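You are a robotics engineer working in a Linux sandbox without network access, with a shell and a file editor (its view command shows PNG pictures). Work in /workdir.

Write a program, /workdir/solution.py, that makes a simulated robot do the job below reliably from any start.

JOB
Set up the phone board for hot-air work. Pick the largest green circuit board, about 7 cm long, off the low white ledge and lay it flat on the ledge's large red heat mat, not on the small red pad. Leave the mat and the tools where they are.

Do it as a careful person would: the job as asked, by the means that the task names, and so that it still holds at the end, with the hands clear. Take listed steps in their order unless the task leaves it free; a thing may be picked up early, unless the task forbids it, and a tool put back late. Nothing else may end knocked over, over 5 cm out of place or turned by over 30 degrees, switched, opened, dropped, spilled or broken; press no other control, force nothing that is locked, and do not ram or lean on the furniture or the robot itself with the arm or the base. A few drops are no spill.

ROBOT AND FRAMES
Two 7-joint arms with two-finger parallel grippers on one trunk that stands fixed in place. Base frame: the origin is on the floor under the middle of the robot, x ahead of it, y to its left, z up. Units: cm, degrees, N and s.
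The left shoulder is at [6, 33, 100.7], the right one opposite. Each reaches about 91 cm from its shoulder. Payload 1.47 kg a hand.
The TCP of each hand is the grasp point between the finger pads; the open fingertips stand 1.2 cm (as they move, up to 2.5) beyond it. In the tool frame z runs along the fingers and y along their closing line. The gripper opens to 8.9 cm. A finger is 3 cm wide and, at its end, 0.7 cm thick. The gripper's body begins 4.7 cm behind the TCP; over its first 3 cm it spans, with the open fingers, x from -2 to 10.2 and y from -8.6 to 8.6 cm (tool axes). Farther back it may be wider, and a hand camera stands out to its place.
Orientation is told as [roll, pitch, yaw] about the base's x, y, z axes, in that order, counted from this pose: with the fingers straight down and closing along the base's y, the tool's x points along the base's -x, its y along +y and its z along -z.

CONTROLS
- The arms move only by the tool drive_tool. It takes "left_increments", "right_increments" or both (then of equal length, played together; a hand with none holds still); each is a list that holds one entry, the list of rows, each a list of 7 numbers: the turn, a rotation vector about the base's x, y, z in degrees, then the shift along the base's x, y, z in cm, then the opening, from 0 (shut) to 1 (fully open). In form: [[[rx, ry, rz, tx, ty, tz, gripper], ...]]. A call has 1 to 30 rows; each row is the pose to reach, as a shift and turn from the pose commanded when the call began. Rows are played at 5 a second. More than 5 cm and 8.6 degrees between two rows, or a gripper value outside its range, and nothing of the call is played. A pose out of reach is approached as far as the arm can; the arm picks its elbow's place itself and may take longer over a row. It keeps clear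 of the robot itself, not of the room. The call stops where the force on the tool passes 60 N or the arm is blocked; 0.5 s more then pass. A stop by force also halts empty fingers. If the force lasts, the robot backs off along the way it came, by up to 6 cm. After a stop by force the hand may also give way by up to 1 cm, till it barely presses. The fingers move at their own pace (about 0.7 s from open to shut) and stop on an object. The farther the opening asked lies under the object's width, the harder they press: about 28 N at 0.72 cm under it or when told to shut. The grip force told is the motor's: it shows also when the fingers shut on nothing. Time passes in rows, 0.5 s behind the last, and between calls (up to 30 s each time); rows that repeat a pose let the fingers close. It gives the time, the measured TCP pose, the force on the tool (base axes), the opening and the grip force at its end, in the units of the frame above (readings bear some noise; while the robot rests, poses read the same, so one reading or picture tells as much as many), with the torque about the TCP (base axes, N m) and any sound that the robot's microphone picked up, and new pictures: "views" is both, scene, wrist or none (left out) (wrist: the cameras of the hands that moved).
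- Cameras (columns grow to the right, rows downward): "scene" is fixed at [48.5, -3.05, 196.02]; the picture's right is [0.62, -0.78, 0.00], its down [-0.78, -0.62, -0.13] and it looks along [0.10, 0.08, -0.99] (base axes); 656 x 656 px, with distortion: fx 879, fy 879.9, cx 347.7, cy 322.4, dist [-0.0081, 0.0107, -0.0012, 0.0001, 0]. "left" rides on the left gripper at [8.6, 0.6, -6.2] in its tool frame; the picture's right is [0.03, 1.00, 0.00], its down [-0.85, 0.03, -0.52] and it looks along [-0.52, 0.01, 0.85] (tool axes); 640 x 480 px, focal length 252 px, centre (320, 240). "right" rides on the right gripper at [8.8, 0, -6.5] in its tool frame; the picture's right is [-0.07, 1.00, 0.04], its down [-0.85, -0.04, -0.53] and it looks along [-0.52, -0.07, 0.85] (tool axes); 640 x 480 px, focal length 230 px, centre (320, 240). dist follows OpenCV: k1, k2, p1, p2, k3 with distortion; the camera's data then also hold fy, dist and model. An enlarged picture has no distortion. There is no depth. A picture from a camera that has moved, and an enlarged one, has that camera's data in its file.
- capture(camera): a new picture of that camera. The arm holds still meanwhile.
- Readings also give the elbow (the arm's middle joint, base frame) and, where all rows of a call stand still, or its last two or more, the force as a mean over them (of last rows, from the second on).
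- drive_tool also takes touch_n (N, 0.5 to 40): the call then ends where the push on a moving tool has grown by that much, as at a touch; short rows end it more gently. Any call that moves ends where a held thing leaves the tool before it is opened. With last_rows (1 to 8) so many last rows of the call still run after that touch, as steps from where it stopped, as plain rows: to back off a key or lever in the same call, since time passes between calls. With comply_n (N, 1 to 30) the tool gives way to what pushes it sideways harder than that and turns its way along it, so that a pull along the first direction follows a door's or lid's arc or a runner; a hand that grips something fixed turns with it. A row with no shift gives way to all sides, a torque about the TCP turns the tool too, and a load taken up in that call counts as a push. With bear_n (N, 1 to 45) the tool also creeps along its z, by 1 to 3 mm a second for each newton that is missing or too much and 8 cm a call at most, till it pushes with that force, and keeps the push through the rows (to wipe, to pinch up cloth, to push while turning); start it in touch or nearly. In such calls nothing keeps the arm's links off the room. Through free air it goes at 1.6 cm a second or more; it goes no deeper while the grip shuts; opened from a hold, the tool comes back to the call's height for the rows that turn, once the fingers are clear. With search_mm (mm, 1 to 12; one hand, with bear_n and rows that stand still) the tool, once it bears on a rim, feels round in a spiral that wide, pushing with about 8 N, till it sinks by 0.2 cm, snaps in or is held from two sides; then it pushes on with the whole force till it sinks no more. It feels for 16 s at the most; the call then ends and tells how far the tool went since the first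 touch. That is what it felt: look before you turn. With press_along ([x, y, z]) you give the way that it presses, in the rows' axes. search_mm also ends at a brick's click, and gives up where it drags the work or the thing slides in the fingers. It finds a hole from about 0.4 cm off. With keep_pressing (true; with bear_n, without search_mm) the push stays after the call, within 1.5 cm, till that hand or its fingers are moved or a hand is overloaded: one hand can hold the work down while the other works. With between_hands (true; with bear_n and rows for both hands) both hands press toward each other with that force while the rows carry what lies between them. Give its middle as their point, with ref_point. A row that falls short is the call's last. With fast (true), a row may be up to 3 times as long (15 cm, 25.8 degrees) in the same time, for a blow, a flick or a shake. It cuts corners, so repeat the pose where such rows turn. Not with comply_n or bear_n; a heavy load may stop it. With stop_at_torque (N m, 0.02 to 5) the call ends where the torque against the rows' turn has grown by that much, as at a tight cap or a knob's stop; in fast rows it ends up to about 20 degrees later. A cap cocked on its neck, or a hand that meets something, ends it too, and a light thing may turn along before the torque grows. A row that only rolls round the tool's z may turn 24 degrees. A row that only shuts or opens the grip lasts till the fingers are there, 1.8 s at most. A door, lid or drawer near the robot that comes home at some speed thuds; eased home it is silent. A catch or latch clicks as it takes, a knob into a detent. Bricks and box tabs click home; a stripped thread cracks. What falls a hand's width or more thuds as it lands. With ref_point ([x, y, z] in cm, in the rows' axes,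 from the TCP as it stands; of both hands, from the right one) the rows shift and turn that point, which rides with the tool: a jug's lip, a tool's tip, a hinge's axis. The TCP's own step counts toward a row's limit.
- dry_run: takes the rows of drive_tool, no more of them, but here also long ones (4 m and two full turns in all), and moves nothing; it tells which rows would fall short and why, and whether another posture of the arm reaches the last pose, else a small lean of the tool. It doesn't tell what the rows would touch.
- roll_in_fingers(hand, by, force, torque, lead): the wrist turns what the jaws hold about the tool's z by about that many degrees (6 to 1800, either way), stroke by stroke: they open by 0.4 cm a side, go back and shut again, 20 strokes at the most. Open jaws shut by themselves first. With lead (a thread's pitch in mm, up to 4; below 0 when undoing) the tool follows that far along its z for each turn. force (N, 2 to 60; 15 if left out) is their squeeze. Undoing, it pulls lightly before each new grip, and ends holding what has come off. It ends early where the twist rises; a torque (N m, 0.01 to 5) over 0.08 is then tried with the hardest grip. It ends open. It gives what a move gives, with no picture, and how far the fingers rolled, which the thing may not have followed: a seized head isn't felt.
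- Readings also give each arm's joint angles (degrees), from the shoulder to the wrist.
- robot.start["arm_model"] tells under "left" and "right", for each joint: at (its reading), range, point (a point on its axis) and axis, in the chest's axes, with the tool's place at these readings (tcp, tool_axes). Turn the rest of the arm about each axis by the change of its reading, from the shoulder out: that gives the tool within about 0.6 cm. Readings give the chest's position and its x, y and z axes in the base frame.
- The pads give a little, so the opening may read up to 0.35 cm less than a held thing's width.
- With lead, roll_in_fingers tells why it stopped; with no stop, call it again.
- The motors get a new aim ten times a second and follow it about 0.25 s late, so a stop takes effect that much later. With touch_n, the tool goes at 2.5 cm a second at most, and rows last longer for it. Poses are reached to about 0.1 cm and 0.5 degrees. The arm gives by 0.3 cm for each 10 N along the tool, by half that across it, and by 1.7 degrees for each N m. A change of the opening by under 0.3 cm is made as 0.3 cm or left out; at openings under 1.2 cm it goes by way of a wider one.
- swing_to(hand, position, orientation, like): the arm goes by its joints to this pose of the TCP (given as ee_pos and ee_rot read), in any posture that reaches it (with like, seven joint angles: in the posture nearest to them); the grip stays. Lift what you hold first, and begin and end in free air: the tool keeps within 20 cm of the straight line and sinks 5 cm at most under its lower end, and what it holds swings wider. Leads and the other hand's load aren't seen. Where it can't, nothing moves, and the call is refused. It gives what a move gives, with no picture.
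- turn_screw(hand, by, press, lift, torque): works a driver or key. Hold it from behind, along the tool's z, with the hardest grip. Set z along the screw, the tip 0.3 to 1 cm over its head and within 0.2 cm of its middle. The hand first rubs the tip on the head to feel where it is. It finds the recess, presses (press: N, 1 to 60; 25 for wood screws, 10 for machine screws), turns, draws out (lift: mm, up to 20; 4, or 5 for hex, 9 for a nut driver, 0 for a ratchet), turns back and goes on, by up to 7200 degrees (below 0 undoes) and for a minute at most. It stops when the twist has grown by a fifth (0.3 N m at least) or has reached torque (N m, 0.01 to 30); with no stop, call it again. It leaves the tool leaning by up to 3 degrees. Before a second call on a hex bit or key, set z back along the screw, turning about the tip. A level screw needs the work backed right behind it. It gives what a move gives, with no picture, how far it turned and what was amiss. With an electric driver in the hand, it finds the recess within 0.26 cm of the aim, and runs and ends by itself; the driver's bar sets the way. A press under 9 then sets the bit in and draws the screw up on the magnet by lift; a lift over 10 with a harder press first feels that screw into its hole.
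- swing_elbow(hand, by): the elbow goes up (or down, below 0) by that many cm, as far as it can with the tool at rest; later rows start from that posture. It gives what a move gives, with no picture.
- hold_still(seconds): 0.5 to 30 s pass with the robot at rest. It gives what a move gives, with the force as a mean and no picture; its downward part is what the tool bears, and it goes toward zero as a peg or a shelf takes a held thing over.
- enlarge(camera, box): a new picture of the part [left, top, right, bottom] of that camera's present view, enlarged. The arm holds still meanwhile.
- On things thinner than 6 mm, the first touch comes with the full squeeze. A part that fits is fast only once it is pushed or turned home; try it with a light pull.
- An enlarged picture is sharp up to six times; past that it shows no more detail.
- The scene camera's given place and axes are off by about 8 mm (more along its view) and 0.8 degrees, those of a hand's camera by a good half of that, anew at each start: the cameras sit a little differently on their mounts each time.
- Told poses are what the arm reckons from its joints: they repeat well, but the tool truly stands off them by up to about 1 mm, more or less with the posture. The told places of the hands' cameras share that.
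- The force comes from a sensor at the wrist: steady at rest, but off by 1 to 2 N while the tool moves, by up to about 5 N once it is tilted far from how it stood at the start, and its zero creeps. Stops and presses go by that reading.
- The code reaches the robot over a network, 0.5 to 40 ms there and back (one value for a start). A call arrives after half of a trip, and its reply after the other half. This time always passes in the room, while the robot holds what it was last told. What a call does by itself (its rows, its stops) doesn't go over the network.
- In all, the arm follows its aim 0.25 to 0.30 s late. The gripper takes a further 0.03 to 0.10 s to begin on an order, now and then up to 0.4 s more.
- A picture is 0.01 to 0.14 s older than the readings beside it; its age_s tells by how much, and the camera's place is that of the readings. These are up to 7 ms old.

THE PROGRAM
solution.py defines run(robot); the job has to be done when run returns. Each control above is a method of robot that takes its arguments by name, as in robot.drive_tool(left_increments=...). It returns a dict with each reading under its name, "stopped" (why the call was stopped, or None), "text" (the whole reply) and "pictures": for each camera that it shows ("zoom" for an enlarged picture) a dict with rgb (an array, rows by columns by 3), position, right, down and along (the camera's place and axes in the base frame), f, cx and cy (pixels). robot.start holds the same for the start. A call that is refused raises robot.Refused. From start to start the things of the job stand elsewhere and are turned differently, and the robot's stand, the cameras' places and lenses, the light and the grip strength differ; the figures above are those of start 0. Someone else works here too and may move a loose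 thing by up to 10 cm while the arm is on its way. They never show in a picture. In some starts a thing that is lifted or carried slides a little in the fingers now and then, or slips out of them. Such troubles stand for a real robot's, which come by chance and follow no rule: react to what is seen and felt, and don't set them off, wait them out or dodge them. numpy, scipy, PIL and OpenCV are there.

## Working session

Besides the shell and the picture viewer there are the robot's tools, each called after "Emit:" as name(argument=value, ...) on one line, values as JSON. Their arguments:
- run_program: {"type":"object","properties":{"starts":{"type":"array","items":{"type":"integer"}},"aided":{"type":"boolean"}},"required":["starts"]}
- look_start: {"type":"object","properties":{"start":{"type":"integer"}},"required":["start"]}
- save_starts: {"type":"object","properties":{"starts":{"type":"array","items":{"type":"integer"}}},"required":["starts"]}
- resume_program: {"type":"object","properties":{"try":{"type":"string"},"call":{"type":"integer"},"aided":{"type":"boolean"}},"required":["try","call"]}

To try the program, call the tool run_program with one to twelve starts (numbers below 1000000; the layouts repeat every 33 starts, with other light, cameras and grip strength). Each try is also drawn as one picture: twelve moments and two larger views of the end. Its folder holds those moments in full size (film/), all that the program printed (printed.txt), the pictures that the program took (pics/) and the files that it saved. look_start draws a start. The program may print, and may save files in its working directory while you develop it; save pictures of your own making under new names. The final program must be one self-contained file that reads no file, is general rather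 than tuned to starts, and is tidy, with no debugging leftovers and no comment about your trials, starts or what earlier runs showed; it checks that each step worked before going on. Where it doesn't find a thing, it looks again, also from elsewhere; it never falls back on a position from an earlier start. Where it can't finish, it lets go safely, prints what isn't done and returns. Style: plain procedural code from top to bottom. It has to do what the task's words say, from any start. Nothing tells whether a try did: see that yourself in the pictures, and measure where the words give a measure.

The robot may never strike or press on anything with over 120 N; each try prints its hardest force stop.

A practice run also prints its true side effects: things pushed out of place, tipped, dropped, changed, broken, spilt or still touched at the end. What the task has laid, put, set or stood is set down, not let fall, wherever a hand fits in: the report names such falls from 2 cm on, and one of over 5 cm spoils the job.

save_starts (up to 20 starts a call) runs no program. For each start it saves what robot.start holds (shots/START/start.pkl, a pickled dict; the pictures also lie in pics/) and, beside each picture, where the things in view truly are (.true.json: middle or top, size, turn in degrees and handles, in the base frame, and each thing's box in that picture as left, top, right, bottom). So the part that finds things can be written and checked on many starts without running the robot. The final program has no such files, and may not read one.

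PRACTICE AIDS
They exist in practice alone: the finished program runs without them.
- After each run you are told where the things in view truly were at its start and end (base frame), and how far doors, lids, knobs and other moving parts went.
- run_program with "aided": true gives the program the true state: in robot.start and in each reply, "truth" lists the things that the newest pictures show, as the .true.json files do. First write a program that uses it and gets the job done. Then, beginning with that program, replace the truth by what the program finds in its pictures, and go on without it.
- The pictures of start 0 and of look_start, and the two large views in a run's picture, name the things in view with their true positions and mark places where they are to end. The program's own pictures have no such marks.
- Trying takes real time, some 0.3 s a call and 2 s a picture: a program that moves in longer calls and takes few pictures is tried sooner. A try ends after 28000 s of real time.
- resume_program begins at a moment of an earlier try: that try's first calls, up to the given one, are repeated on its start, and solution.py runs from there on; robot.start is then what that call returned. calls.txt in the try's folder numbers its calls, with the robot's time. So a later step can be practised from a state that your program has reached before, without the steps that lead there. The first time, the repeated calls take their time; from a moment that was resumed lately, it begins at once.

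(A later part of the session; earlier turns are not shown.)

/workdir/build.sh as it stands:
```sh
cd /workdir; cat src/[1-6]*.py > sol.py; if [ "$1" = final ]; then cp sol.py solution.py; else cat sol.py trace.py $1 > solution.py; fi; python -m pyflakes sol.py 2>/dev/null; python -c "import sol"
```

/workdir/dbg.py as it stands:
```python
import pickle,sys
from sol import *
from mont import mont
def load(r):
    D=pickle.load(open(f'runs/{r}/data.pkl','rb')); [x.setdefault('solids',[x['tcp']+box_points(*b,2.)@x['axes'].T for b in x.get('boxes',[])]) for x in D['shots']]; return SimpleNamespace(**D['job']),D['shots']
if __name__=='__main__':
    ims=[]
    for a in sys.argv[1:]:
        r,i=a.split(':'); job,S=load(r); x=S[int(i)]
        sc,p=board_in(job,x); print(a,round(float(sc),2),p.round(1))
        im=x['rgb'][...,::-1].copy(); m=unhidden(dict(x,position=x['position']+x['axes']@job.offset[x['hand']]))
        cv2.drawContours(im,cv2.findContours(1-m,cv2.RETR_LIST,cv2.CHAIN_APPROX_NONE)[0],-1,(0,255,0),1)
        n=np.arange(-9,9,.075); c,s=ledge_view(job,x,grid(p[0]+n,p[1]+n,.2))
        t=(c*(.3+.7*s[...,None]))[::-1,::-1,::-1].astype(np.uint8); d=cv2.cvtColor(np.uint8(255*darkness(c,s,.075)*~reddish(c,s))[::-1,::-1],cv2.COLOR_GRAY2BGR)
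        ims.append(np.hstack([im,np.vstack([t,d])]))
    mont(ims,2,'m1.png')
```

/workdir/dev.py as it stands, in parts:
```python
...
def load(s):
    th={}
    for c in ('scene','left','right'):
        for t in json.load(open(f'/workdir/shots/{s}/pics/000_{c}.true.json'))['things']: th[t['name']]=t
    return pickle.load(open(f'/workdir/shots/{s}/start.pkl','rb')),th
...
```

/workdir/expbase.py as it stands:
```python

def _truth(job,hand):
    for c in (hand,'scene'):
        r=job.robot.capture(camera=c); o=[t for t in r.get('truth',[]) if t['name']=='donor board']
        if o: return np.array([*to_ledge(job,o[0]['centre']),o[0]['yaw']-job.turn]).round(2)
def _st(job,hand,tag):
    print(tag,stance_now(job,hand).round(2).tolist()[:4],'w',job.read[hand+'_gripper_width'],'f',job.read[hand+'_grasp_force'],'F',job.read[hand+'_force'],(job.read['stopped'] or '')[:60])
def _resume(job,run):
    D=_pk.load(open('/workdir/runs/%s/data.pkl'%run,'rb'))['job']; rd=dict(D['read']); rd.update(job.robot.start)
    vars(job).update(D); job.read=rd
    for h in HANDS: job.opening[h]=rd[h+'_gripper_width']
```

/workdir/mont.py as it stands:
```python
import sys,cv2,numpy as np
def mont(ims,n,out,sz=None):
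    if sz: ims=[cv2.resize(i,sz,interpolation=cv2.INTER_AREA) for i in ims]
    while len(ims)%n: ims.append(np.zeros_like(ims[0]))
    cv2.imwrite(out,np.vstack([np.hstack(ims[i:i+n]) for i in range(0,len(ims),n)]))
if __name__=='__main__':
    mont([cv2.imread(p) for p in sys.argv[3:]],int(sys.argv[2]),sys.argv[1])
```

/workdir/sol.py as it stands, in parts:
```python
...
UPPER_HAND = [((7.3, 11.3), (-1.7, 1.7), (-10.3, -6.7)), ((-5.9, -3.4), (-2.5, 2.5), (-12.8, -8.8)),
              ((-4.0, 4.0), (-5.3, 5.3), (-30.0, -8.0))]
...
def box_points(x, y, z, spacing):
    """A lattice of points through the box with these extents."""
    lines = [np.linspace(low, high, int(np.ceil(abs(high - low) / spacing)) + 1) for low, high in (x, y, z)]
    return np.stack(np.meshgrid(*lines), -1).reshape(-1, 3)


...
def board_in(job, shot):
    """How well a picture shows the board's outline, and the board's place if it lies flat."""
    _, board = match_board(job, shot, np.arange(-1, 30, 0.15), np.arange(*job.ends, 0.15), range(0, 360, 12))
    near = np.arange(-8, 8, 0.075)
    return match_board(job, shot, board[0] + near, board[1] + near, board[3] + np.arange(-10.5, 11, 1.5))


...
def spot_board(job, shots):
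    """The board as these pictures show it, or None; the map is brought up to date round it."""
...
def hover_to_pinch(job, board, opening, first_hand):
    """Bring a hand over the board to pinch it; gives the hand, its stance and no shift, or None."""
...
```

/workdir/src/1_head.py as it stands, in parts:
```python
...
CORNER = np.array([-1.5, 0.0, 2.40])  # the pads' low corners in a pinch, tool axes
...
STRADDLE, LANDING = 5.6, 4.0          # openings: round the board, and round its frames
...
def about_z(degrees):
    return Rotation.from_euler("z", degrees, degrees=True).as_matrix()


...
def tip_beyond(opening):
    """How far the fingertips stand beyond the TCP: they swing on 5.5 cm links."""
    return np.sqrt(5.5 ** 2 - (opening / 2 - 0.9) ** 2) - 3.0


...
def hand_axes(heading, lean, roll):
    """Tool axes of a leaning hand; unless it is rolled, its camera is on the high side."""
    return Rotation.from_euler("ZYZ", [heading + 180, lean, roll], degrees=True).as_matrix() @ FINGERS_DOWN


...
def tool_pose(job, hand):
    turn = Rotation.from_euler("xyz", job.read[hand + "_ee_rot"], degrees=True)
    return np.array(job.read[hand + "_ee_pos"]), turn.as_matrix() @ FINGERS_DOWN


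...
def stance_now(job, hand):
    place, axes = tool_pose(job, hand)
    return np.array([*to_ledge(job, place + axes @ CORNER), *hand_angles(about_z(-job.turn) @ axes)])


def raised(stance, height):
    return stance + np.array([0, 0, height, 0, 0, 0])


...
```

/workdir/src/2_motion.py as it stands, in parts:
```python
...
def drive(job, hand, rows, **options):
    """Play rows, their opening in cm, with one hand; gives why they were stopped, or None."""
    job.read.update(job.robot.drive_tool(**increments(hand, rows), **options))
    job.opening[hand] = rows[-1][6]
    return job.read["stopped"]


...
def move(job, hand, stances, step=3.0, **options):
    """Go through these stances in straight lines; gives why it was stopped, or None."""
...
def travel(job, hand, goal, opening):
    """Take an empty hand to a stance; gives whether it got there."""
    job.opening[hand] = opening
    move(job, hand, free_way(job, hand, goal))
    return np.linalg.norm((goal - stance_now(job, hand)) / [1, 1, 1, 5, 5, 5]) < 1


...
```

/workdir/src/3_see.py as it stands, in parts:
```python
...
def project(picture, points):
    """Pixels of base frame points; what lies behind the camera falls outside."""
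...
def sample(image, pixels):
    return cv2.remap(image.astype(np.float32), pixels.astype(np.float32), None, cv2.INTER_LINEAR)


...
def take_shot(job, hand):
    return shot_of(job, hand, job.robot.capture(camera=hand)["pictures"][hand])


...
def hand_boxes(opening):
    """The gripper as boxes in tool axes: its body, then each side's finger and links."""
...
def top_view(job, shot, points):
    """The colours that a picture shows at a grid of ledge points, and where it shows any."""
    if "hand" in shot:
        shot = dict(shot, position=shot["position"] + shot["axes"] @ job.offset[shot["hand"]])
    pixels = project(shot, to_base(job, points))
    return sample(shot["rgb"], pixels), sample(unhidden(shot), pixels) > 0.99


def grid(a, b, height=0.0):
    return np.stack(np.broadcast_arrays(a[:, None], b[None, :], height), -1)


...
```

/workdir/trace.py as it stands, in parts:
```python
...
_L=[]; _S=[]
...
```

```bash
cd /workdir && for s in 84 106 117; do echo == $s; grep -v " drive " runs/036_start$s/log.txt | cut -c1-170 | sed -n 5,22p; done
```

```text
== 84
 19.2 survey 26 -> [13.1, -38.6, 0.0, 147.0, 0.0, 0.0] z 73.30 turn 6.0 ends [-44.5  37.5] bench 16.4
 19.2 hover_to_pinch [13.1, -38.6, 0.0, 147.0, 0.0, 0.0] 4.00 left -> None 
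 29.2 hover_to_slide [13.1, -38.6, 0.0, 147.0, 0.0, 0.0] -> (right [13.1, -38.3, 0.2, 0.0, 45.0, 0.0] [-3.0, 0.0, 0.0]) 
 29.2 board_in  -> (0.72 [13.1, -38.7, 0.0, 147.0, 0.0, 0.0]) shot 4
 41.0 board_in  -> (0.57 [18.6, -38.9, 0.0, 147.0, 0.0, 0.0]) shot 5
 41.0 hover_to_pinch [18.6, -38.9, 0.0, 147.0, 0.0, 0.0] 4.00 left -> None 
 41.0 hover_to_slide [18.6, -38.9, 0.0, 147.0, 0.0, 0.0] -> None 
 45.2 board_in  -> (0.41 [18.1, -37.7, 0.0, 54.0, 0.0, 0.0]) shot 6
 50.1 board_in  -> (0.72 [18.5, -38.8, 0.0, 148.5, 0.0, 0.0]) shot 7
 50.1 search -38.93 -> [18.5, -38.8, 0.0, 148.5, 0.0, 0.0] 
 50.1 hover_to_pinch [18.5, -38.8, 0.0, 148.5, 0.0, 0.0] 5.60 left -> None 
 50.1 hover_to_slide [18.5, -38.8, 0.0, 148.5, 0.0, 0.0] -> None 
 55.8 board_in  -> (0.41 [18.1, -37.7, 0.0, 54.0, 0.0, 0.0]) shot 8
 60.8 board_in  -> (0.65 [18.5, -38.8, 0.0, 148.5, 0.0, 0.0]) shot 9
 60.8 search -38.78 -> [18.5, -38.8, 0.0, 148.5, 0.0, 0.0] 
 60.8 hover_to_pinch [18.5, -38.8, 0.0, 148.5, 0.0, 0.0] 4.00 right -> None 
 60.8 hover_to_slide [18.5, -38.8, 0.0, 148.5, 0.0, 0.0] -> None 
 66.4 board_in  -> (0.42 [18.1, -37.7, 0.0, 54.0, 0.0, 0.0]) shot 10
== 106
 22.2 survey 26 -> [13.4, -30.0, 0.0, -166.5, 0.0, 0.0] z 73.60 turn 40.0 ends [-35.    47.75] bench 16.1
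 22.2 hover_to_pinch [13.4, -30.0, 0.0, -166.5, 0.0, 0.0] 4.00 left -> None 
 38.5 hover_to_slide [13.4, -30.0, 0.0, -166.5, 0.0, 0.0] -> (left [13.2, -29.8, 0.2, 0.0, 55.0, 0.0] [-4.5, 0.0, 0.0]) 
 38.5 board_in  -> (0.22 [18.2, -32.1, 0.0, 73.5, 0.0, 0.0]) shot 4
 51.5 board_in  -> (0.35 [18.2, -32.0, 0.0, 73.5, 0.0, 0.0]) shot 5
 54.9 board_in  -> (0.34 [3.3, -0.6, 0.0, 13.5, 0.0, 0.0]) shot 6
 63.2 board_in  -> (0.40 [19.4, -30.1, 0.0, -169.5, 0.0, 0.0]) shot 7
 71.1 board_in  -> (0.24 [7.3, 1.9, 0.0, 39.0, 0.0, 0.0]) shot 8
 80.4 board_in  -> (0.46 [19.4, -30.0, 0.0, -169.5, 0.0, 0.0]) shot 9
 80.4 search -29.80 -> [19.4, -30.0, 0.0, -169.5, 0.0, 0.0] 
 80.4 hover_to_pinch [19.4, -30.0, 0.0, -169.5, 0.0, 0.0] 4.00 left -> None 
 80.4 hover_to_slide [19.4, -30.0, 0.0, -169.5, 0.0, 0.0] -> None 
 90.9 board_in  -> (0.34 [3.5, -0.7, 0.0, 10.5, 0.0, 0.0]) shot 10
 99.5 board_in  -> (0.41 [19.4, -30.1, 0.0, -171.0, 0.0, 0.0]) shot 11
107.7 board_in  -> (0.24 [7.3, 1.8, 0.0, 37.5, 0.0, 0.0]) shot 12
116.8 board_in  -> (0.38 [19.5, -30.1, 0.0, -169.5, 0.0, 0.0]) shot 13
126.0 board_in  -> (0.26 [4.0, -0.6, 0.0, 30.0, 0.0, 0.0]) shot 14
135.8 board_in  -> (0.39 [19.7, -30.1, 0.0, -169.5, 0.0, 0.0]) shot 15
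== 117
 21.5 survey 26 -> [13.7, -38.3, 0.0, 147.0, 0.0, 0.0] z 73.30 turn 5.8 ends [-44.25  37.75] bench 16.6
 21.5 hover_to_pinch [13.7, -38.3, 0.0, 147.0, 0.0, 0.0] 4.00 left -> None 
 30.8 hover_to_slide [13.7, -38.3, 0.0, 147.0, 0.0, 0.0] -> (right [13.4, -38.4, 0.2, 0.0, 45.0, 0.0] [-3.8, 0.0, 0.0]) 
 30.8 board_in  -> (0.28 [19.0, -33.5, 0.0, 61.5, 0.0, 0.0]) shot 4
 42.8 board_in  -> (0.35 [19.4, -33.4, 0.0, 58.5, 0.0, 0.0]) shot 5
 46.6 board_in  -> (0.26 [19.5, -33.4, 0.0, 58.5, 0.0, 0.0]) shot 6
 51.6 board_in  -> (0.53 [19.9, -34.7, 0.0, 151.5, 0.0, 0.0]) shot 7
 51.6 search -38.36 -> [19.9, -34.7, 0.0, 151.5, 0.0, 0.0] 
 51.6 hover_to_pinch [19.9, -34.7, 0.0, 151.5, 0.0, 0.0] 4.00 left -> None 
 51.6 hover_to_slide [19.9, -34.7, 0.0, 151.5, 0.0, 0.0] -> None 
 57.2 board_in  -> (0.27 [19.5, -33.3, 0.0, 60.0, 0.0, 0.0]) shot 8
 62.6 board_in  -> (0.38 [18.4, -36.1, 0.0, -58.5, 0.0, 0.0]) shot 9
 67.9 board_in  -> (0.26 [19.5, -33.3, 0.0, 60.0, 0.0, 0.0]) shot 10
 73.3 board_in  -> (0.40 [18.0, -35.3, 0.0, 171.0, 0.0, 0.0]) shot 11
 78.6 board_in  -> (0.30 [19.5, -33.3, 0.0, 60.0, 0.0, 0.0]) shot 12
 87.9 board_in  -> (0.74 [19.6, -34.6, 0.0, 151.5, 0.0, 0.0]) shot 13
 87.9 search -34.70 -> [19.6, -34.6, 0.0, 151.5, 0.0, 0.0] 
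 87.9 hover_to_pinch [19.6, -34.6, 0.0, 151.5, 0.0, 0.0] 5.60 left -> None 
```

```bash
cd /workdir && sed -n 5,34p runs/036_start102/log.txt | grep -v hover_to_pinch | cut -c1-175; echo ======; grep -v hover_to_pinch runs/036_start118/log.txt | sed -n 16,46p | cut -c1-175
```

```text
 20.4 survey 26 -> [14.1, -31.2, 0.0, -126.0, 0.0, 0.0] z 73.20 turn -5.5 ends [-46.25  33.  ] bench 16.4
 31.2 hover_to_slide [14.1, -31.2, 0.0, -126.0, 0.0, 0.0] -> (right [13.8, -31.3, 0.2, 0.0, 55.0, 0.0] [-3.8, -0.8, 0.0]) 
 31.2 board_in  -> (0.69 [13.2, -37.6, 0.0, -123.0, 0.0, 0.0]) shot 4
 36.6 hover_to_slide [13.2, -37.6, 0.0, -123.0, 0.0, 0.0] -> (right [12.9, -37.7, 0.2, 45.0, 45.0, 0.0] [-3.0, 0.0, 0.0]) 
 36.6 board_in  -> (0.46 [12.8, -41.0, 0.0, -126.0, 0.0, 0.0]) shot 5
 40.9 hover_to_slide [12.8, -41.0, 0.0, -126.0, 0.0, 0.0] -> (right [12.7, -40.7, 0.2, 45.0, 45.0, 0.0] [-3.0, 0.8, 0.0]) 
 40.9 board_in  -> (0.58 [12.7, -41.0, 0.0, -127.5, 0.0, 0.0]) shot 6
 45.7 drive right -> ): the force on the tool cha w 1.40/1.36 f 0.1 at [12.66, -40.73, 0.22] F [-0. -1.  0.]
 48.1 drive right -> None w 1.40/1.40 f 1.8 at [11.39, -40.42, 0.18] F [ 2. -2.  4.]
 50.5 drive right -> None w 1.40/1.40 f 0.9 at [9.73, -40.02, 0.07] F [ 2. -1.  3.]
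 52.7 board_in  -> (0.72 [12.7, -41.0, 0.0, -126.0, 0.0, 0.0]) shot 7
 56.6 hover_to_slide [12.7, -41.0, 0.0, -126.0, 0.0, 0.0] -> (right [12.6, -40.7, 0.2, 45.0, 45.0, 0.0] [-2.2, 0.8, 0.0]) 
 56.6 board_in  -> (0.59 [12.7, -41.0, 0.0, -127.5, 0.0, 0.0]) shot 8
 61.2 drive right -> ): the force on the tool cha w 1.40/1.36 f 0.0 at [12.67, -40.81, 0.22] F [ 0. -0.  1.]
 63.2 drive right -> None w 1.40/1.40 f 1.2 at [11.72, -40.43, 0.21] F [ 2. -1.  4.]
 65.2 drive right -> None w 1.40/1.40 f 0.6 at [10.52, -40.09, 0.17] F [ 2. -2.  4.]
 67.4 board_in  -> (0.69 [12.7, -41.1, 0.0, -126.0, 0.0, 0.0]) shot 9
 71.3 hover_to_slide [12.7, -41.1, 0.0, -126.0, 0.0, 0.0] -> (right [12.6, -40.8, 0.2, 45.0, 45.0, 0.0] [-2.2, 0.8, 0.0]) 
 71.3 board_in  -> (0.59 [12.6, -41.0, 0.0, -127.5, 0.0, 0.0]) shot 10
 76.0 drive right -> ): the force on the tool cha w 1.40/1.36 f 0.1 at [12.61, -40.81, 0.23] F [ 0. -0.  0.]
 78.0 drive right -> None w 1.40/1.40 f 1.0 at [11.72, -40.53, 0.21] F [ 2. -2.  4.]
 79.9 drive right -> None w 1.40/1.40 f 0.7 at [10.42, -40.14, 0.17] F [ 0. -1.  3.]
 82.1 board_in  -> (0.68 [12.6, -41.0, 0.0, -126.0, 0.0, 0.0]) shot 11
 86.0 hover_to_slide [12.6, -41.0, 0.0, -126.0, 0.0, 0.0] -> (right [12.6, -40.7, 0.2, 45.0, 45.0, 0.0] [-2.2, 0.8, 0.0]) 
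 86.0 board_in  -> (0.59 [12.6, -41.0, 0.0, -127.5, 0.0, 0.0]) shot 12
======
 65.1 drive left -> : the held thing left the to w 2.70/4.00 f 0.1 at [8.08, -12.15, 0.07] F [-1. -0.  1.]
 68.9 drive left -> None w 2.70/3.24 f 17.4 at [8.54, -12.4, 0.09] F [-2.  2. 14.]
 68.9 pinch left -> True 
 75.1 carry left [4][9.8, 26.8, 1.5, 30.0, 30.0, 0.0] -> True f 16.9
 75.1 lies_on_mat [9.0, 26.5, 0.0, 210.0, 0.0, 0.0] 0.80 -> True 
 77.3 drive left -> : the force on the tool chan w 2.70/3.24 f 17.4 at [9.76, 26.74, 0.33] F [-0. -1.  0.]
 80.3 drive left -> : the force on the tool chan w 5.60/5.64 f 0.2 at [9.77, 26.74, 0.02] F [ 0. -1.  0.]
 82.3 face_in  -> [9.0, 26.5, 0.0, -148.6, 0.0, -0.0] 
 82.3 lies_on_mat [9.0, 26.5, 0.0, -148.6, 0.0, -0.0] -> True 
 85.3 face_in  -> [9.2, 26.5, 0.3, -147.6, 11.4, 13.5] 
 89.3 face_in  -> [11.9, 27.2, 0.0, -147.5, 0.0, 0.0] 
 89.3 lies_on_mat [11.9, 27.2, 0.0, -147.5, 0.0, 0.0] -> True 
 92.7 face_in  -> None 
 92.7 board_in  -> (0.81 [15.9, 28.3, 0.0, -144.0, 0.0, 0.0]) shot 11
 98.0 hover_to_slide [15.9, 28.3, 0.0, -144.0, 0.0, 0.0] -> (left [13.9, 28.6, 0.2, 0.0, 55.0, 0.0] [-6.0, 0.0, 0.0]) 
 98.0 face_in  -> None 
 98.0 board_in  -> (0.83 [15.8, 28.1, 0.0, -142.5, 0.0, 0.0]) shot 12
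103.2 drive left -> : the force on the tool chan w 1.40/1.36 f 0.0 at [14.0, 28.66, 0.34] F [-1. -0.  0.]
106.5 drive left -> None w 1.40/1.36 f 0.1 at [11.21, 28.64, 0.24] F [ 2. -0.  3.]
109.9 drive left -> None w 1.40/1.36 f 0.1 at [8.29, 28.68, 0.24] F [ 3. -0.  5.]
112.3 face_in  -> [15.7, 28.2, 0.0, -143.9, 0.0, 0.0] 
115.4 hover_to_slide [15.7, 28.2, 0.0, -143.9, 0.0, 0.0] -> (left [14.3, 28.4, 0.2, 0.0, 55.0, 0.0] [-5.2, 0.0, 0.0]) 
115.4 face_in  -> None 
115.4 board_in  -> (0.78 [15.7, 28.1, 0.0, -142.5, 0.0, 0.0]) shot 14
120.4 drive left -> : the force on the tool chan w 1.40/1.36 f 0.1 at [14.29, 28.42, 0.48] F [-1. -0.  0.]
123.4 drive left -> None w 1.40/1.36 f 0.1 at [11.89, 28.37, 0.24] F [ 3. -0.  4.]
126.3 drive left -> None w 1.40/1.36 f 0.0 at [9.32, 28.4, 0.26] F [ 3. -1.  5.]
128.7 face_in  -> [15.5, 28.1, 0.0, -144.7, 0.0, 0.0] 
131.8 hover_to_slide [15.5, 28.1, 0.0, -144.7, 0.0, 0.0] -> (left [14.2, 28.4, 0.2, 0.0, 55.0, 0.0] [-5.2, 0.0, 0.0]) 
131.8 face_in  -> None 
131.8 board_in  -> (0.80 [15.6, 28.1, 0.0, -142.5, 0.0, 0.0]) shot 16
```

```bash
cd /workdir && cat dev.py | head -40; ls shots; python - <<'E'
import json,glob
f=glob.glob('shots/18/**/*scene*.true.json',recursive=True) or glob.glob('shots/*/**/*scene*.true.json',recursive=True)
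seen={}
for g in glob.glob('shots/*/**/*.true.json',recursive=True):
    d=json.load(open(g)); d=d if isinstance(d,list) else d.get('things',d)
    for t in d: seen.setdefault(t['name'],t)
for n in ('UV curing lamp','screen warmer','donor board','scratched circuit board','keypad phone','warmer dial','opened phone','silicone repair mat'):
    print({k:v for k,v in seen[n].items() if k not in('box','handles')})
E
```

```text
import json,pickle,sys,glob,numpy as np,cv2
def load(s):
    th={}
    for c in ('scene','left','right'):
        for t in json.load(open(f'/workdir/shots/{s}/pics/000_{c}.true.json'))['things']: th[t['name']]=t
    return pickle.load(open(f'/workdir/shots/{s}/start.pkl','rb')),th
def bench(th):
    w=th['precision screwdriver']; a=np.radians(w['yaw']+151)
    R=np.array([[np.cos(a),-np.sin(a)],[np.sin(a),np.cos(a)]])
    return np.array(w['centre'][:2])-R@[-27.6,4.65],R,w['foot_top_z'][0]
def project(p,P):
    d=np.asarray(P,float)-p['position']
    z=d@p['along']; x=d@p['right']/z; y=d@p['down']/z
    if 'dist' in p:
        k1,k2,p1,p2,k3=p['dist']; r=x*x+y*y; g=1+r*(k1+r*(k2+r*k3))
        x,y=x*g+2*p1*x*y+p2*(r+2*x*x),y*g+p1*(r+2*y*y)+2*p2*x*y
    return np.stack([p['f']*x+p['cx'],p.get('fy',p['f'])*y+p['cy']],-1)
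def starts(): return sorted(int(p.split('/')[-1]) for p in glob.glob('/workdir/shots/*'))
0
1
10
11
12
13
14
15
16
17
18
19
2
3
4
5
6
7
8
9
{'name': 'UV curing lamp', 'centre': [58.6, -50.5, 83.0], 'size': [12.4, 11.0, 8.8], 'yaw': -95.0, 'tilt': 0, 'foot_top_z': [78.6, 87.4]}
{'name': 'screen warmer', 'centre': [86.9, -8.9, 82.5], 'size': [20.0, 22.2, 10.6], 'yaw': -92.0, 'tilt': 0, 'foot_top_z': [77.2, 87.8]}
{'name': 'donor board', 'centre': [48.9, -36.3, 73.3], 'size': [6.8, 4.3, 0.4], 'yaw': -129.0, 'tilt': 0, 'foot_top_z': [73.1, 73.4]}
{'name': 'scratched circuit board', 'centre': [78.9, -42.7, 78.4], 'size': [5.8, 3.4, 0.3], 'yaw': -81.0, 'tilt': 0, 'foot_top_z': [78.3, 78.6]}Traceback (most recent call last):
  File "<stdin>", line 8, in <module>
KeyError: 'keypad phone'
```

```bash
cd /workdir
python - <<'E'
from dbg import *
job,S=load('035_start68'); x=S[4]; sc,p=board_in(job,x); print(p)
n=np.arange(-4,4,.0125); m=np.arange(-3,3,.0125)
pts=p[:3]+grid(n,m,.3)@about_z(p[3]).T
c,s=top_view(job,x,pts); a=np.uint8(c.transpose(1,0,2)[::-1,:,::-1]).copy()
for v in range(-3,4):
    cv2.putText(a,str(v),(int((v+4)*80),470),0,.5,(0,0,255)); cv2.line(a,(int((v+4)*80),450),(int((v+4)*80),480),(0,0,255))
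for v in range(-2,3):
    cv2.putText(a,str(v),(2,int((3-v)*80)),0,.5,(0,0,255)); cv2.line(a,(0,int((3-v)*80)),(25,int((3-v)*80)),(0,0,255))
job,S=load('036_start117'); j2,S2=load('036_start84'); j3,S3=load('036_start106')
mont([a,S[13]['rgb'][...,::-1],S2[7]['rgb'][...,::-1],S3[9]['rgb'][...,::-1]],2,'m1.png')
E
ls pics | head -30
```

```text
[ 4.35 -7.15  0.   16.5   0.    0.  ]
```

View /workdir/m1.png

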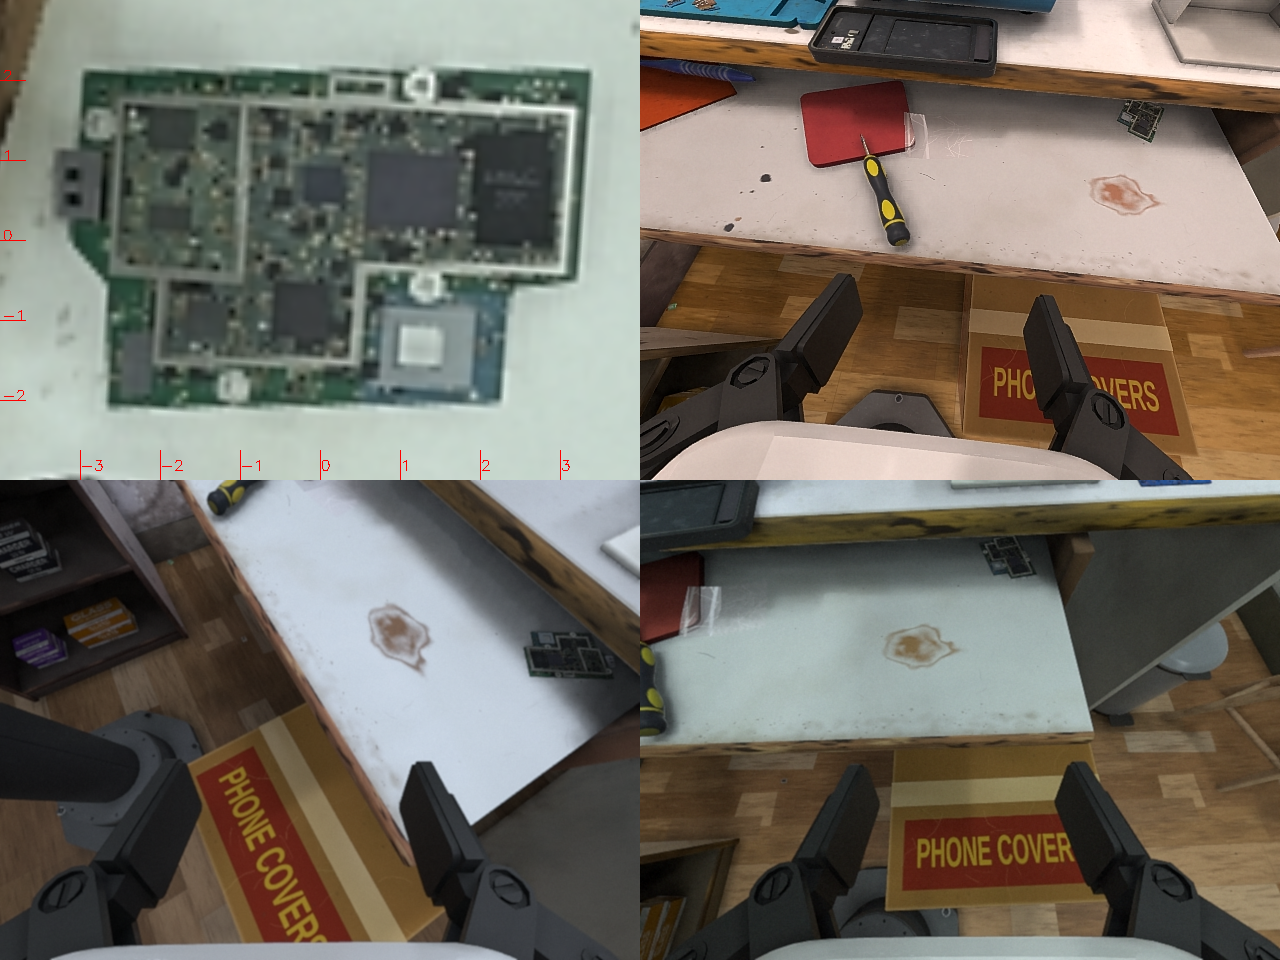

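```bash
cd /workdir && cat expbase.py > exp15.py && cat >> exp15.py <<'E'
def lay_board_on_mat(job,b):
    h='left'
    pl=hover_to_pinch(job,b,LANDING,h); b=spot_board(job,[take_shot(job,h)]); print(b,_truth(job,h))
    w=3.0; job.opening[h]=w
    ang=(b[3],35,35); A=hand_axes(*ang)
    tips=np.array([(x,y*(w/2+.7),tip_beyond(w)) for x in(-1.5,1.5) for y in(-1,1)]); tip=tips[(tips@A.T)[:,2].argmin()]
    off=A@(tip-CORNER); print(tip,off)
    def st(x,y,z): return np.array([*(b[:3]+about_z(b[3])@[x,y,z]-off),*ang])
    move(job,h,[st(0,0,4),st(-4,-2.4,1)])
    xs=np.arange(-4,4.01,.4); ys=np.arange(-2.4,2.41,.4); Z=np.zeros((len(ys),len(xs)))
    for i,y in enumerate(ys):
        for j,x in list(enumerate(xs))[::1-2*(i%2)]:
            move(job,h,[raised(stance_now(job,h),.4),st(x,y,.6)])
            move(job,h,[st(x,y,-.9)],step=.07,touch_n=1.5); Z[i,j]=stance_now(job,h)[2]+off[2]
        _L.clear()
    print(_truth(job,h)); np.save('Z.npy',Z)
    print('    ',' '.join('%3d'%round(x*10) for x in xs))
    for y,r in list(zip(ys,Z))[::-1]: print('%4d'%round(y*10),' '.join('%3d'%round(100*(v-np.median(Z[:,0]))) for v in r))
    print(np.median(Z[:,0]))
E
sh build.sh exp15.py
```

```text
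(no output)
```

Emit:
run_program(starts=[71], aided=true)

```text
start 71: the program ran to its end; ended at 1138 s after 568 calls; force stops 0; side effects: the hand isn't clear of donor board; picture: runs/037_start71/film.png
truly, at the start (base frame, cm): donor board middle [57.4, -14.3, 71.9], turned 10.0 degrees; worn heat mat top [63.0, 21.0, 71.9], turned -92.0 degrees; UV start key middle [76.0, -40.7, 86.2], slid to -0.0 (shut 0.0, open 0.2); warmer dial middle [74.8, -13.7, 82.3], turned to 0.0 degrees (shut 0.0, open 270.0); UV curing lamp middle [76.7, -36.9, 81.6], turned -92.0 degrees; warmer power switch middle [75.5, -9.3, 82.4], turned to -0.0 degrees (shut 0.0, open 24.0); opened phone middle [71.4, -5.5, 77.6], turned -92.0 degrees; clear wrapper film middle [66.4, -8.2, 72.0], its own corners [[62.8, -5.3, 72.5], [64.0, -12.1, 71.7], [70.1, -11.1, 71.7], [68.9, -4.3, 72.5]], 100% lying open; precision screwdriver middle [59.5, -3.4, 72.6], turned -153.0 degrees; scratched circuit board middle [74.0, -48.9, 77.3], turned -95.0 degrees; charger power switch middle [85.5, -23.1, 79.1], turned to -0.0 degrees (shut 0.0, open 24.0); old toothbrush middle [65.3, 13.6, 72.6], turned -129.0 degrees; blue port board middle [74.5, 17.5, 77.5], turned -36.0 degrees; screen warmer middle [86.9, -9.0, 82.5], turned -92.0 degrees; SIM reader flex cable middle [75.1, 14.4, 77.5], turned 37.0 degrees; cell charger middle [91.1, -24.9, 79.2], turned -92.0 degrees
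truly, at the end (base frame, cm): donor board middle [58.0, -15.3, 71.9], turned 8.0 degrees; worn heat mat top [63.0, 21.0, 71.9], turned -92.0 degrees; clear wrapper film middle [66.4, -8.2, 72.0], its own corners [[62.8, -5.3, 72.5], [64.0, -12.1, 71.7], [70.1, -11.1, 71.7], [68.9, -4.3, 72.5]], 100% lying open; precision screwdriver middle [59.5, -3.4, 72.6], turned -153.0 degrees; opened phone middle [71.4, -5.5, 77.6], turned -92.0 degrees; red laminating pad middle [67.4, 0.3, 72.0], turned -71.0 degrees; warmer dial middle [74.8, -13.7, 82.3], turned to 0.0 degrees (shut 0.0, open 270.0); warmer power switch middle [75.5, -9.3, 82.4], turned to -0.0 degrees (shut 0.0, open 24.0); old toothbrush middle [65.3, 13.6, 72.6], turned -129.0 degrees; screen warmer middle [86.9, -9.0, 82.5], turned -92.0 degrees; SIM reader flex cable middle [75.1, 14.4, 77.5], turned 37.0 degrees; UV curing lamp middle [76.7, -36.9, 81.6], turned -92.0 degrees; display label card middle [81.5, 11.8, 77.5], turned -24.0 degrees; blue port board middle [74.5, 17.5, 77.5], turned -36.0 degrees; camera bezel middle [91.5, 6.6, 77.8], turned -37.0 degrees; black SIM tray middle [84.5, 15.0, 77.6], turned -5.0 degrees
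truly, parts that move: UV start key slides from 0 (shut) to 2 (open) mm: -0 at the start, -0 to -0 on the way, -0 at the end; warmer dial turns from 0 (shut) to 270 (open) degrees: 0 at the start, 0 to 0 on the way, 0 at the end; warmer power switch turns from 0 (shut) to 24 (open) degrees: -0 at the start, -0 to -0 on the way, -0 at the end; charger power switch turns from 0 (shut) to 24 (open) degrees: -0 at the start, -0 to -0 on the way, -0 at the end
[  4.725 -11.65    0.     12.      0.      0.   ] [  4.72 -11.53   0.1   12.75]
[-1.5        -2.2         2.46717477] [-1.34807082  1.55585395 -0.7788042 ]
[  5.37 -12.5    0.1   10.75]
     -40 -36 -32 -28 -24 -20 -16 -12  -8  -4   0   4   8  12  16  20  24  28  32  36  40
  24   1   0  -2  -2  -2   0   0  -1   0   0   0   0   0   1  -1   0   0  -1   0   2   0
  20  -1   1  -2   4   1  -1  -1  -1  -3   0  -1  -1  -1   2  -1  -2  -1   0  -2   1  -1
  16  -3  -1   2   0   1  -1  -2   1   0   0   1  -2   1   2   0   0   0   0   1  -1   2
  12   2  -1   1   6   5  12  11  12  12  11  11   7  14  13  11  12   9   6   8   8   0
   8   1  13  34  32  21  16  20  22  21  20  20  20  21  20  18  19  19  20  12   6   1
   4   0   8  31  35  18  21  18  19  22  20  20  22  21  20  21  21  21  19   6   0  -2
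   0  -3  11  16   7  21  21  22  20  20  22  22  19  21  20  22  19  20  17   8   0   0
  -4   0   0  -1   5  17  19  19  21  22  22  20  19  22  20  17   7   9   8   6   0  -1
  -8   0   0  -1  10  19  20  21  19  21  17  21  22  19  17   7  10   8   1   0  -1   1
 -12   0   1   0   7  13  19  19  18  20  18  21  19   6   8   9   7   0   0   0   0   0
 -16   1   1   0   6   6   6   7   8   6   8   9   7   5   9   6   8   0   0  -1   0   0
 -20  -1   0   0  -1   0   0   1   0   0   1  -1  -2   0   0   2   0  -1   3   1   3   1
 -24  -1   0  -2   0  -1  -1   1   0   0   2  -1   2   0  -3  -1  -3   2   2   0  -1   1
-0.10196229334523499
The board lies flat on the large red mat.
```

```bash
cd /workdir && sed -n 1,48p runs/036_start117/calls.txt | cut -c1-60 | tr '\n' '|'; echo; sed -n 1,30p runs/036_start102/calls.txt | cut -c1-40 | tr '\n' '|'; cat expbase.py > exp16.py && cat >> exp16.py <<'E'
def get_bearings(job):
    _resume(job,'036_start117')
def lay_board_on_mat(job,b):
    h='right'; P=[]
    for roll,ws in ((0,(0,3,6.5,8.89)),(90,(6.5,)),):
        for w in ws:
            print(travel(job,h,np.array([10,-15,25,20,88,roll]),w)); drive(job,h,[[0]*6+[w]]*5)
            p,A=tool_pose(job,h); c=project(job.overview[0],p-6*A[:,2]); r=115
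            q=job.robot.enlarge(camera='scene',box=[int(v) for v in np.clip([*(c-r),*(c+r)],0,655)])['pictures']['zoom']
            P.append(dict(q,tcp=p,axes=A,w=job.read[h+'_gripper_width']))
    _pk.dump(P,open('P.pkl','wb'))
E
sh build.sh exp16.py
```

```text
1 3.8 s swing_to|2 7.2 s swing_to|3 7.7 s dry_run|4 9.9 s drive_tool|5 9.9 s capture|6 9.9 s dry_run|7 12.3 s drive_tool|8 12.3 s capture|9 13.2 s dry_run|10 19.1 s drive_tool|11 19.1 s capture|12 19.2 s dry_run|13 21.5 s drive_tool|14 21.5 s capture|15 27.6 s dry_run|16 30.8 s drive_tool|17 30.8 s capture|18 33.6 s drive_tool|19 35.5 s drive_tool|20 38.1 s drive_tool|21 40.6 s drive_tool|22 42.8 s drive_tool|23 42.8 s capture|24 43.8 s dry_run|25 46.6 s drive_tool|26 46.6 s capture|27 47.6 s dry_run|28 51.6 s drive_tool|29 51.6 s capture|30 53.2 s dry_run|31 57.2 s drive_tool|32 57.2 s capture|33 58.2 s dry_run|34 62.6 s drive_tool|35 62.6 s capture|36 63.6 s dry_run|37 67.9 s drive_tool|38 67.9 s capture|39 68.9 s dry_run|40 73.3 s drive_tool|41 73.3 s capture|42 74.3 s dry_run|43 78.6 s drive_tool|44 78.6 s capture|45 79.5 s dry_run|46 83.3 s drive_tool|47 83.4 s dry_run|48 87.9 s drive_tool|
1 3.7 s swing_to|2 7.8 s swing_to|3 8.3 s dry_run|4 10.9 s drive_tool|5 10.9 s capture|6 11.0 s dry_run|7 13.6 s drive_tool|8 13.6 s capture|9 14.5 s dry_run|10 17.7 s drive_tool|11 17.7 s capture|12 17.8 s dry_run|13 20.4 s drive_tool|14 20.4 s capture|15 26.3 s dry_run|16 31.2 s drive_tool|17 31.2 s capture|18 33.1 s dry_run|19 36.6 s drive_tool|20 36.6 s capture|21 38.6 s dry_run|22 40.9 s drive_tool|23 41.0 s capture|24 43.9 s drive_tool|25 45.7 s drive_tool|26 48.1 s drive_tool|27 50.5 s drive_tool|28 52.7 s drive_tool|29 52.7 s capture|30 54.6 s dry_run|
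```

Emit:
resume_program(try="036_start117", call=29)

```text
start 117: the program ran to its end; ended at 68 s after 15 calls; force stops 0; side effects: none; picture: runs/038_start117/film.png
truly, at the start (base frame, cm): donor board middle [67.5, -31.9, 73.5], turned 154.0 degrees; worn heat mat top [61.3, 30.1, 73.6], turned -51.0 degrees; blue port board middle [69.2, 21.2, 79.2], turned -28.0 degrees; SIM reader flex cable middle [70.3, 18.2, 79.2], turned 45.0 degrees; old toothbrush middle [67.8, 26.0, 74.3], turned -89.0 degrees; precision screwdriver middle [57.5, -1.7, 74.2], turned -144.0 degrees; cracked screen middle [85.4, -59.4, 79.6], turned -84.0 degrees; red laminating pad middle [64.8, 3.2, 73.6], turned -63.0 degrees; cracked smartphone middle [85.4, -59.4, 79.1], turned -84.0 degrees; camera bracket middle [75.2, 32.2, 79.4], turned -68.0 degrees; display label card middle [77.0, 16.5, 79.2], turned -16.0 degrees; opened phone middle [69.6, -2.0, 79.3], turned -84.0 degrees; phone back cover middle [83.5, -51.5, 80.3], turned -84.0 degrees; buzzer module middle [71.4, 42.4, 79.4], turned -69.0 degrees; scratched circuit board middle [77.3, -45.2, 79.0], turned -76.0 degrees; keypad phone middle [83.5, -51.5, 79.5], turned -84.0 degrees
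truly, at the end (base frame, cm): donor board middle [73.5, -27.6, 73.5], turned 159.0 degrees; worn heat mat top [61.3, 30.1, 73.6], turned -51.0 degrees; warmer dial middle [74.1, -9.7, 83.9], turned to 0.0 degrees (shut 0.0, open 270.0); warmer power switch middle [74.2, -5.2, 84.0], turned to -0.0 degrees (shut 0.0, open 24.0); opened phone middle [69.6, -2.0, 79.3], turned -84.0 degrees; precision screwdriver middle [57.5, -1.7, 74.2], turned -144.0 degrees; old toothbrush middle [67.8, 26.0, 74.3], turned -89.0 degrees; buzzer module middle [71.4, 42.4, 79.4], turned -69.0 degrees; blue port board middle [69.2, 21.2, 79.2], turned -28.0 degrees; clear wrapper film middle [65.0, -5.4, 73.6], its own corners [[61.0, -3.1, 74.0], [63.2, -9.7, 73.4], [69.1, -7.8, 73.4], [66.9, -1.2, 74.1]], 100% lying open; headphone jack board middle [71.6, 45.7, 79.2], turned -33.0 degrees; camera bracket middle [75.2, 32.2, 79.4], turned -68.0 degrees; SIM reader flex cable middle [70.3, 18.2, 79.2], turned 45.0 degrees; red laminating pad middle [64.8, 3.2, 73.6], turned -63.0 degrees; side key board middle [75.0, 45.5, 79.2], turned -51.0 degrees; used paper wipe middle [77.7, 36.0, 79.2], its own corners [[74.9, 38.5, 79.2], [77.8, 32.2, 79.2], [80.5, 33.5, 79.2], [77.7, 39.8, 79.2]], 100% lying open
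truly, parts that move: warmer power switch turns from 0 (shut) to 24 (open) degrees: -0 at the start, -0 to -0 on the way, -0 at the end; warmer dial turns from 0 (shut) to 270 (open) degrees: 0 at the start, 0 to 0 on the way, 0 at the end; UV start key slides from 0 (shut) to 2 (open) mm: -0 at the start, -0 to -0 on the way, -0 at the end; charger power switch turns from 0 (shut) to 24 (open) degrees: -0 at the start, -0 to -0 on the way, -0 at the end
True
True
True
True
False
The board lies flat on the large red mat.
```

```bash
cd /workdir && cat > t12.py <<'E'
from dbg import *
P=pickle.load(open('runs/038_start117/P.pkl','rb')); ims=[]
k=24
for q in P[:4]:
    ys=np.arange(-10,10,1/k); zs=np.arange(4,-16,-1/k)
    Z,Y=np.meshgrid(zs,ys,indexing='ij'); pts=np.stack([0*Z,Y,Z],-1)
    im=np.uint8(sample(q['rgb'],project(q,q['tcp']+pts@q['axes'].T)))[...,::-1].copy()
    im=np.uint8(255*(im/255)**.6)
    for _,y,z in hand_boxes(q['w']):
        cv2.rectangle(im,(int((y[0]+10)*k),int((4-z[0])*k)),(int((y[1]+10)*k),int((4-z[1])*k)),(0,255,0),1)
    ims.append(im); print(q['w'],q['rgb'].shape)
mont(ims,2,'m1.png')
E
python t12.py
```

```text
0.0 (656, 656, 3)
3.01 (656, 656, 3)
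6.48 (656, 656, 3)
8.87 (656, 656, 3)
```

View /workdir/m1.png

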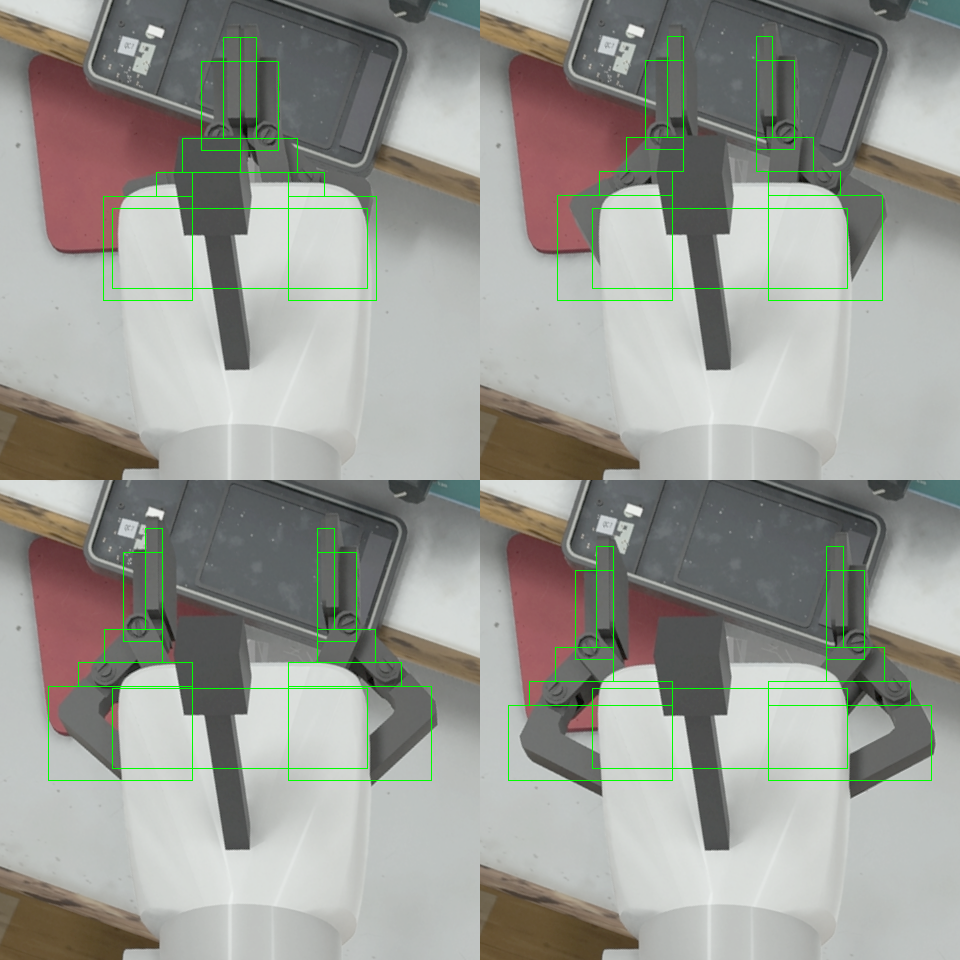

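```bash
cd /workdir && cat > t13.py <<'E'
from sol import *
def pts(w):
    y,z=w/2,tip_beyond(w)
    half=[((-1.5,1.5),(y,y+.7),(z-4.2,z)),((-.9,.9),(y,y+1.45),(z-4.7,z-1.3)),((-1.4,1.4),(y,y+2.3),(z-5.6,z-4.4)),((-1.4,1.4),(2.,y+3.4),(z-6.8,z-5.8)),((-1,1),(2.,5.3+.72*y),(-7.5,z-7.0))]
    B=[((-2.4,2.4),(-5.2,5.2),(-8,-4.5))]+[(xs,(s*ys[0],s*ys[1]),zs) for xs,ys,zs in half for s in(1,-1)]
    return np.vstack([box_points(*b,.5 if i in(1,2,3,4) else 1.0) for i,b in enumerate(B)]+[box_points(*b,2) for b in UPPER_HAND])
res=[]
for w in (0,1.5,3,4.5,5.5,6.5,7.5,8.89):
    P=pts(w); tips=np.array([(x,s*(w/2+.7),tip_beyond(w)) for x in(-1.5,1.5) for s in(-1,1)])
    for h in range(0,91,10):
      for l in range(35,81,5):
        for r in range(-120,121,5):
            A=hand_axes(h,l,r); T=tips@A.T; low=T[:,2].min(); T=T[T[:,2]<low+.05]; t=T[T[:,0].argmax()]
            Q=P@A.T-t; 
            if Q[:,2].min()<-.05: continue
            far=np.linalg.norm(Q,axis=1)>5
            if Q[far,2].min()<.35: continue
            z=Q[:,2]+.2
            lip=Q[(z>2.75)&(z<5.9),0].max(); lamp=Q[(z>5.5)&(z<17),0].max()
            res.append((min(16.6-.3-lip,19.6-.4-lamp),min(16.6-.3-lip,22-.4-lamp),w,h,l,r))
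R=np.array(res)
for c in (0,1):
    print('lamp' if c==0 else 'no lamp')
    for h in range(0,91,10):
        S=R[R[:,3]==h]; print(h,[S[S[:,2]==w][S[S[:,2]==w][:,c].argmax()][[c,2,4,5]].round(1).tolist() for w in (0,4.5,6.5,8.89)])
E
python t13.py
```

```text
lamp
0 [[16.3, 0.0, 50.0, -90.0], [14.8, 4.5, 65.0, -5.0], [15.1, 6.5, 60.0, -85.0], [15.4, 8.9, 70.0, -40.0]]
10 [[16.4, 0.0, 50.0, -90.0], [15.1, 4.5, 70.0, -30.0], [15.2, 6.5, 60.0, -95.0], [15.8, 8.9, 65.0, -50.0]]
20 [[16.5, 0.0, 50.0, -90.0], [15.0, 4.5, 65.0, -5.0], [15.3, 6.5, 60.0, -95.0], [15.9, 8.9, 65.0, -60.0]]
30 [[16.6, 0.0, 50.0, -90.0], [15.1, 4.5, 65.0, -5.0], [15.5, 6.5, 65.0, -55.0], [15.9, 8.9, 65.0, -60.0]]
40 [[16.7, 0.0, 50.0, 90.0], [15.2, 4.5, 65.0, -5.0], [15.7, 6.5, 60.0, 85.0], [15.5, 8.9, 60.0, 110.0]]
50 [[16.8, 0.0, 50.0, 90.0], [15.3, 4.5, 65.0, -5.0], [16.3, 6.5, 55.0, 90.0], [15.9, 8.9, 60.0, 90.0]]
60 [[16.7, 0.0, 50.0, 90.0], [15.4, 4.5, 65.0, -5.0], [16.9, 6.5, 55.0, 90.0], [16.6, 8.9, 60.0, 90.0]]
70 [[16.6, 0.0, 50.0, 90.0], [15.1, 4.5, 55.0, 90.0], [16.8, 6.5, 55.0, 90.0], [16.7, 8.9, 60.0, 90.0]]
80 [[15.6, 0.0, 45.0, 85.0], [15.5, 4.5, 50.0, 90.0], [15.4, 6.5, 55.0, 90.0], [15.3, 8.9, 50.0, 90.0]]
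90 [[14.8, 0.0, 35.0, 90.0], [14.8, 4.5, 35.0, 90.0], [14.8, 6.5, 45.0, 90.0], [14.8, 8.9, 45.0, 90.0]]
no lamp
0 [[16.3, 0.0, 50.0, -90.0], [14.8, 4.5, 65.0, -5.0], [17.5, 6.5, 60.0, -85.0], [17.1, 8.9, 65.0, -120.0]]
10 [[16.4, 0.0, 50.0, -90.0], [15.1, 4.5, 70.0, -30.0], [17.6, 6.5, 60.0, -95.0], [16.8, 8.9, 65.0, -120.0]]
20 [[16.5, 0.0, 50.0, -90.0], [15.0, 4.5, 65.0, -5.0], [17.7, 6.5, 60.0, -95.0], [16.8, 8.9, 60.0, -90.0]]
30 [[16.6, 0.0, 50.0, -90.0], [15.1, 4.5, 65.0, -5.0], [17.8, 6.5, 60.0, 85.0], [17.1, 8.9, 60.0, -90.0]]
40 [[16.7, 0.0, 50.0, 90.0], [15.2, 4.5, 65.0, -5.0], [18.1, 6.5, 60.0, 85.0], [17.7, 8.9, 60.0, -90.0]]
50 [[16.8, 0.0, 50.0, 90.0], [15.3, 4.5, 65.0, -5.0], [18.3, 6.5, 60.0, 85.0], [17.9, 8.9, 60.0, 90.0]]
60 [[16.7, 0.0, 50.0, 90.0], [15.4, 4.5, 65.0, -5.0], [17.6, 6.5, 55.0, 90.0], [17.3, 8.9, 60.0, 90.0]]
70 [[16.6, 0.0, 50.0, 90.0], [15.1, 4.5, 55.0, 90.0], [17.0, 6.5, 55.0, 90.0], [16.7, 8.9, 60.0, 90.0]]
80 [[16.2, 0.0, 35.0, 90.0], [15.5, 4.5, 40.0, 90.0], [15.7, 6.5, 55.0, 80.0], [16.0, 8.9, 50.0, 90.0]]
90 [[15.5, 0.0, 35.0, 85.0], [15.4, 4.5, 35.0, 85.0], [15.4, 6.5, 45.0, 90.0], [15.4, 8.9, 35.0, 90.0]]
```

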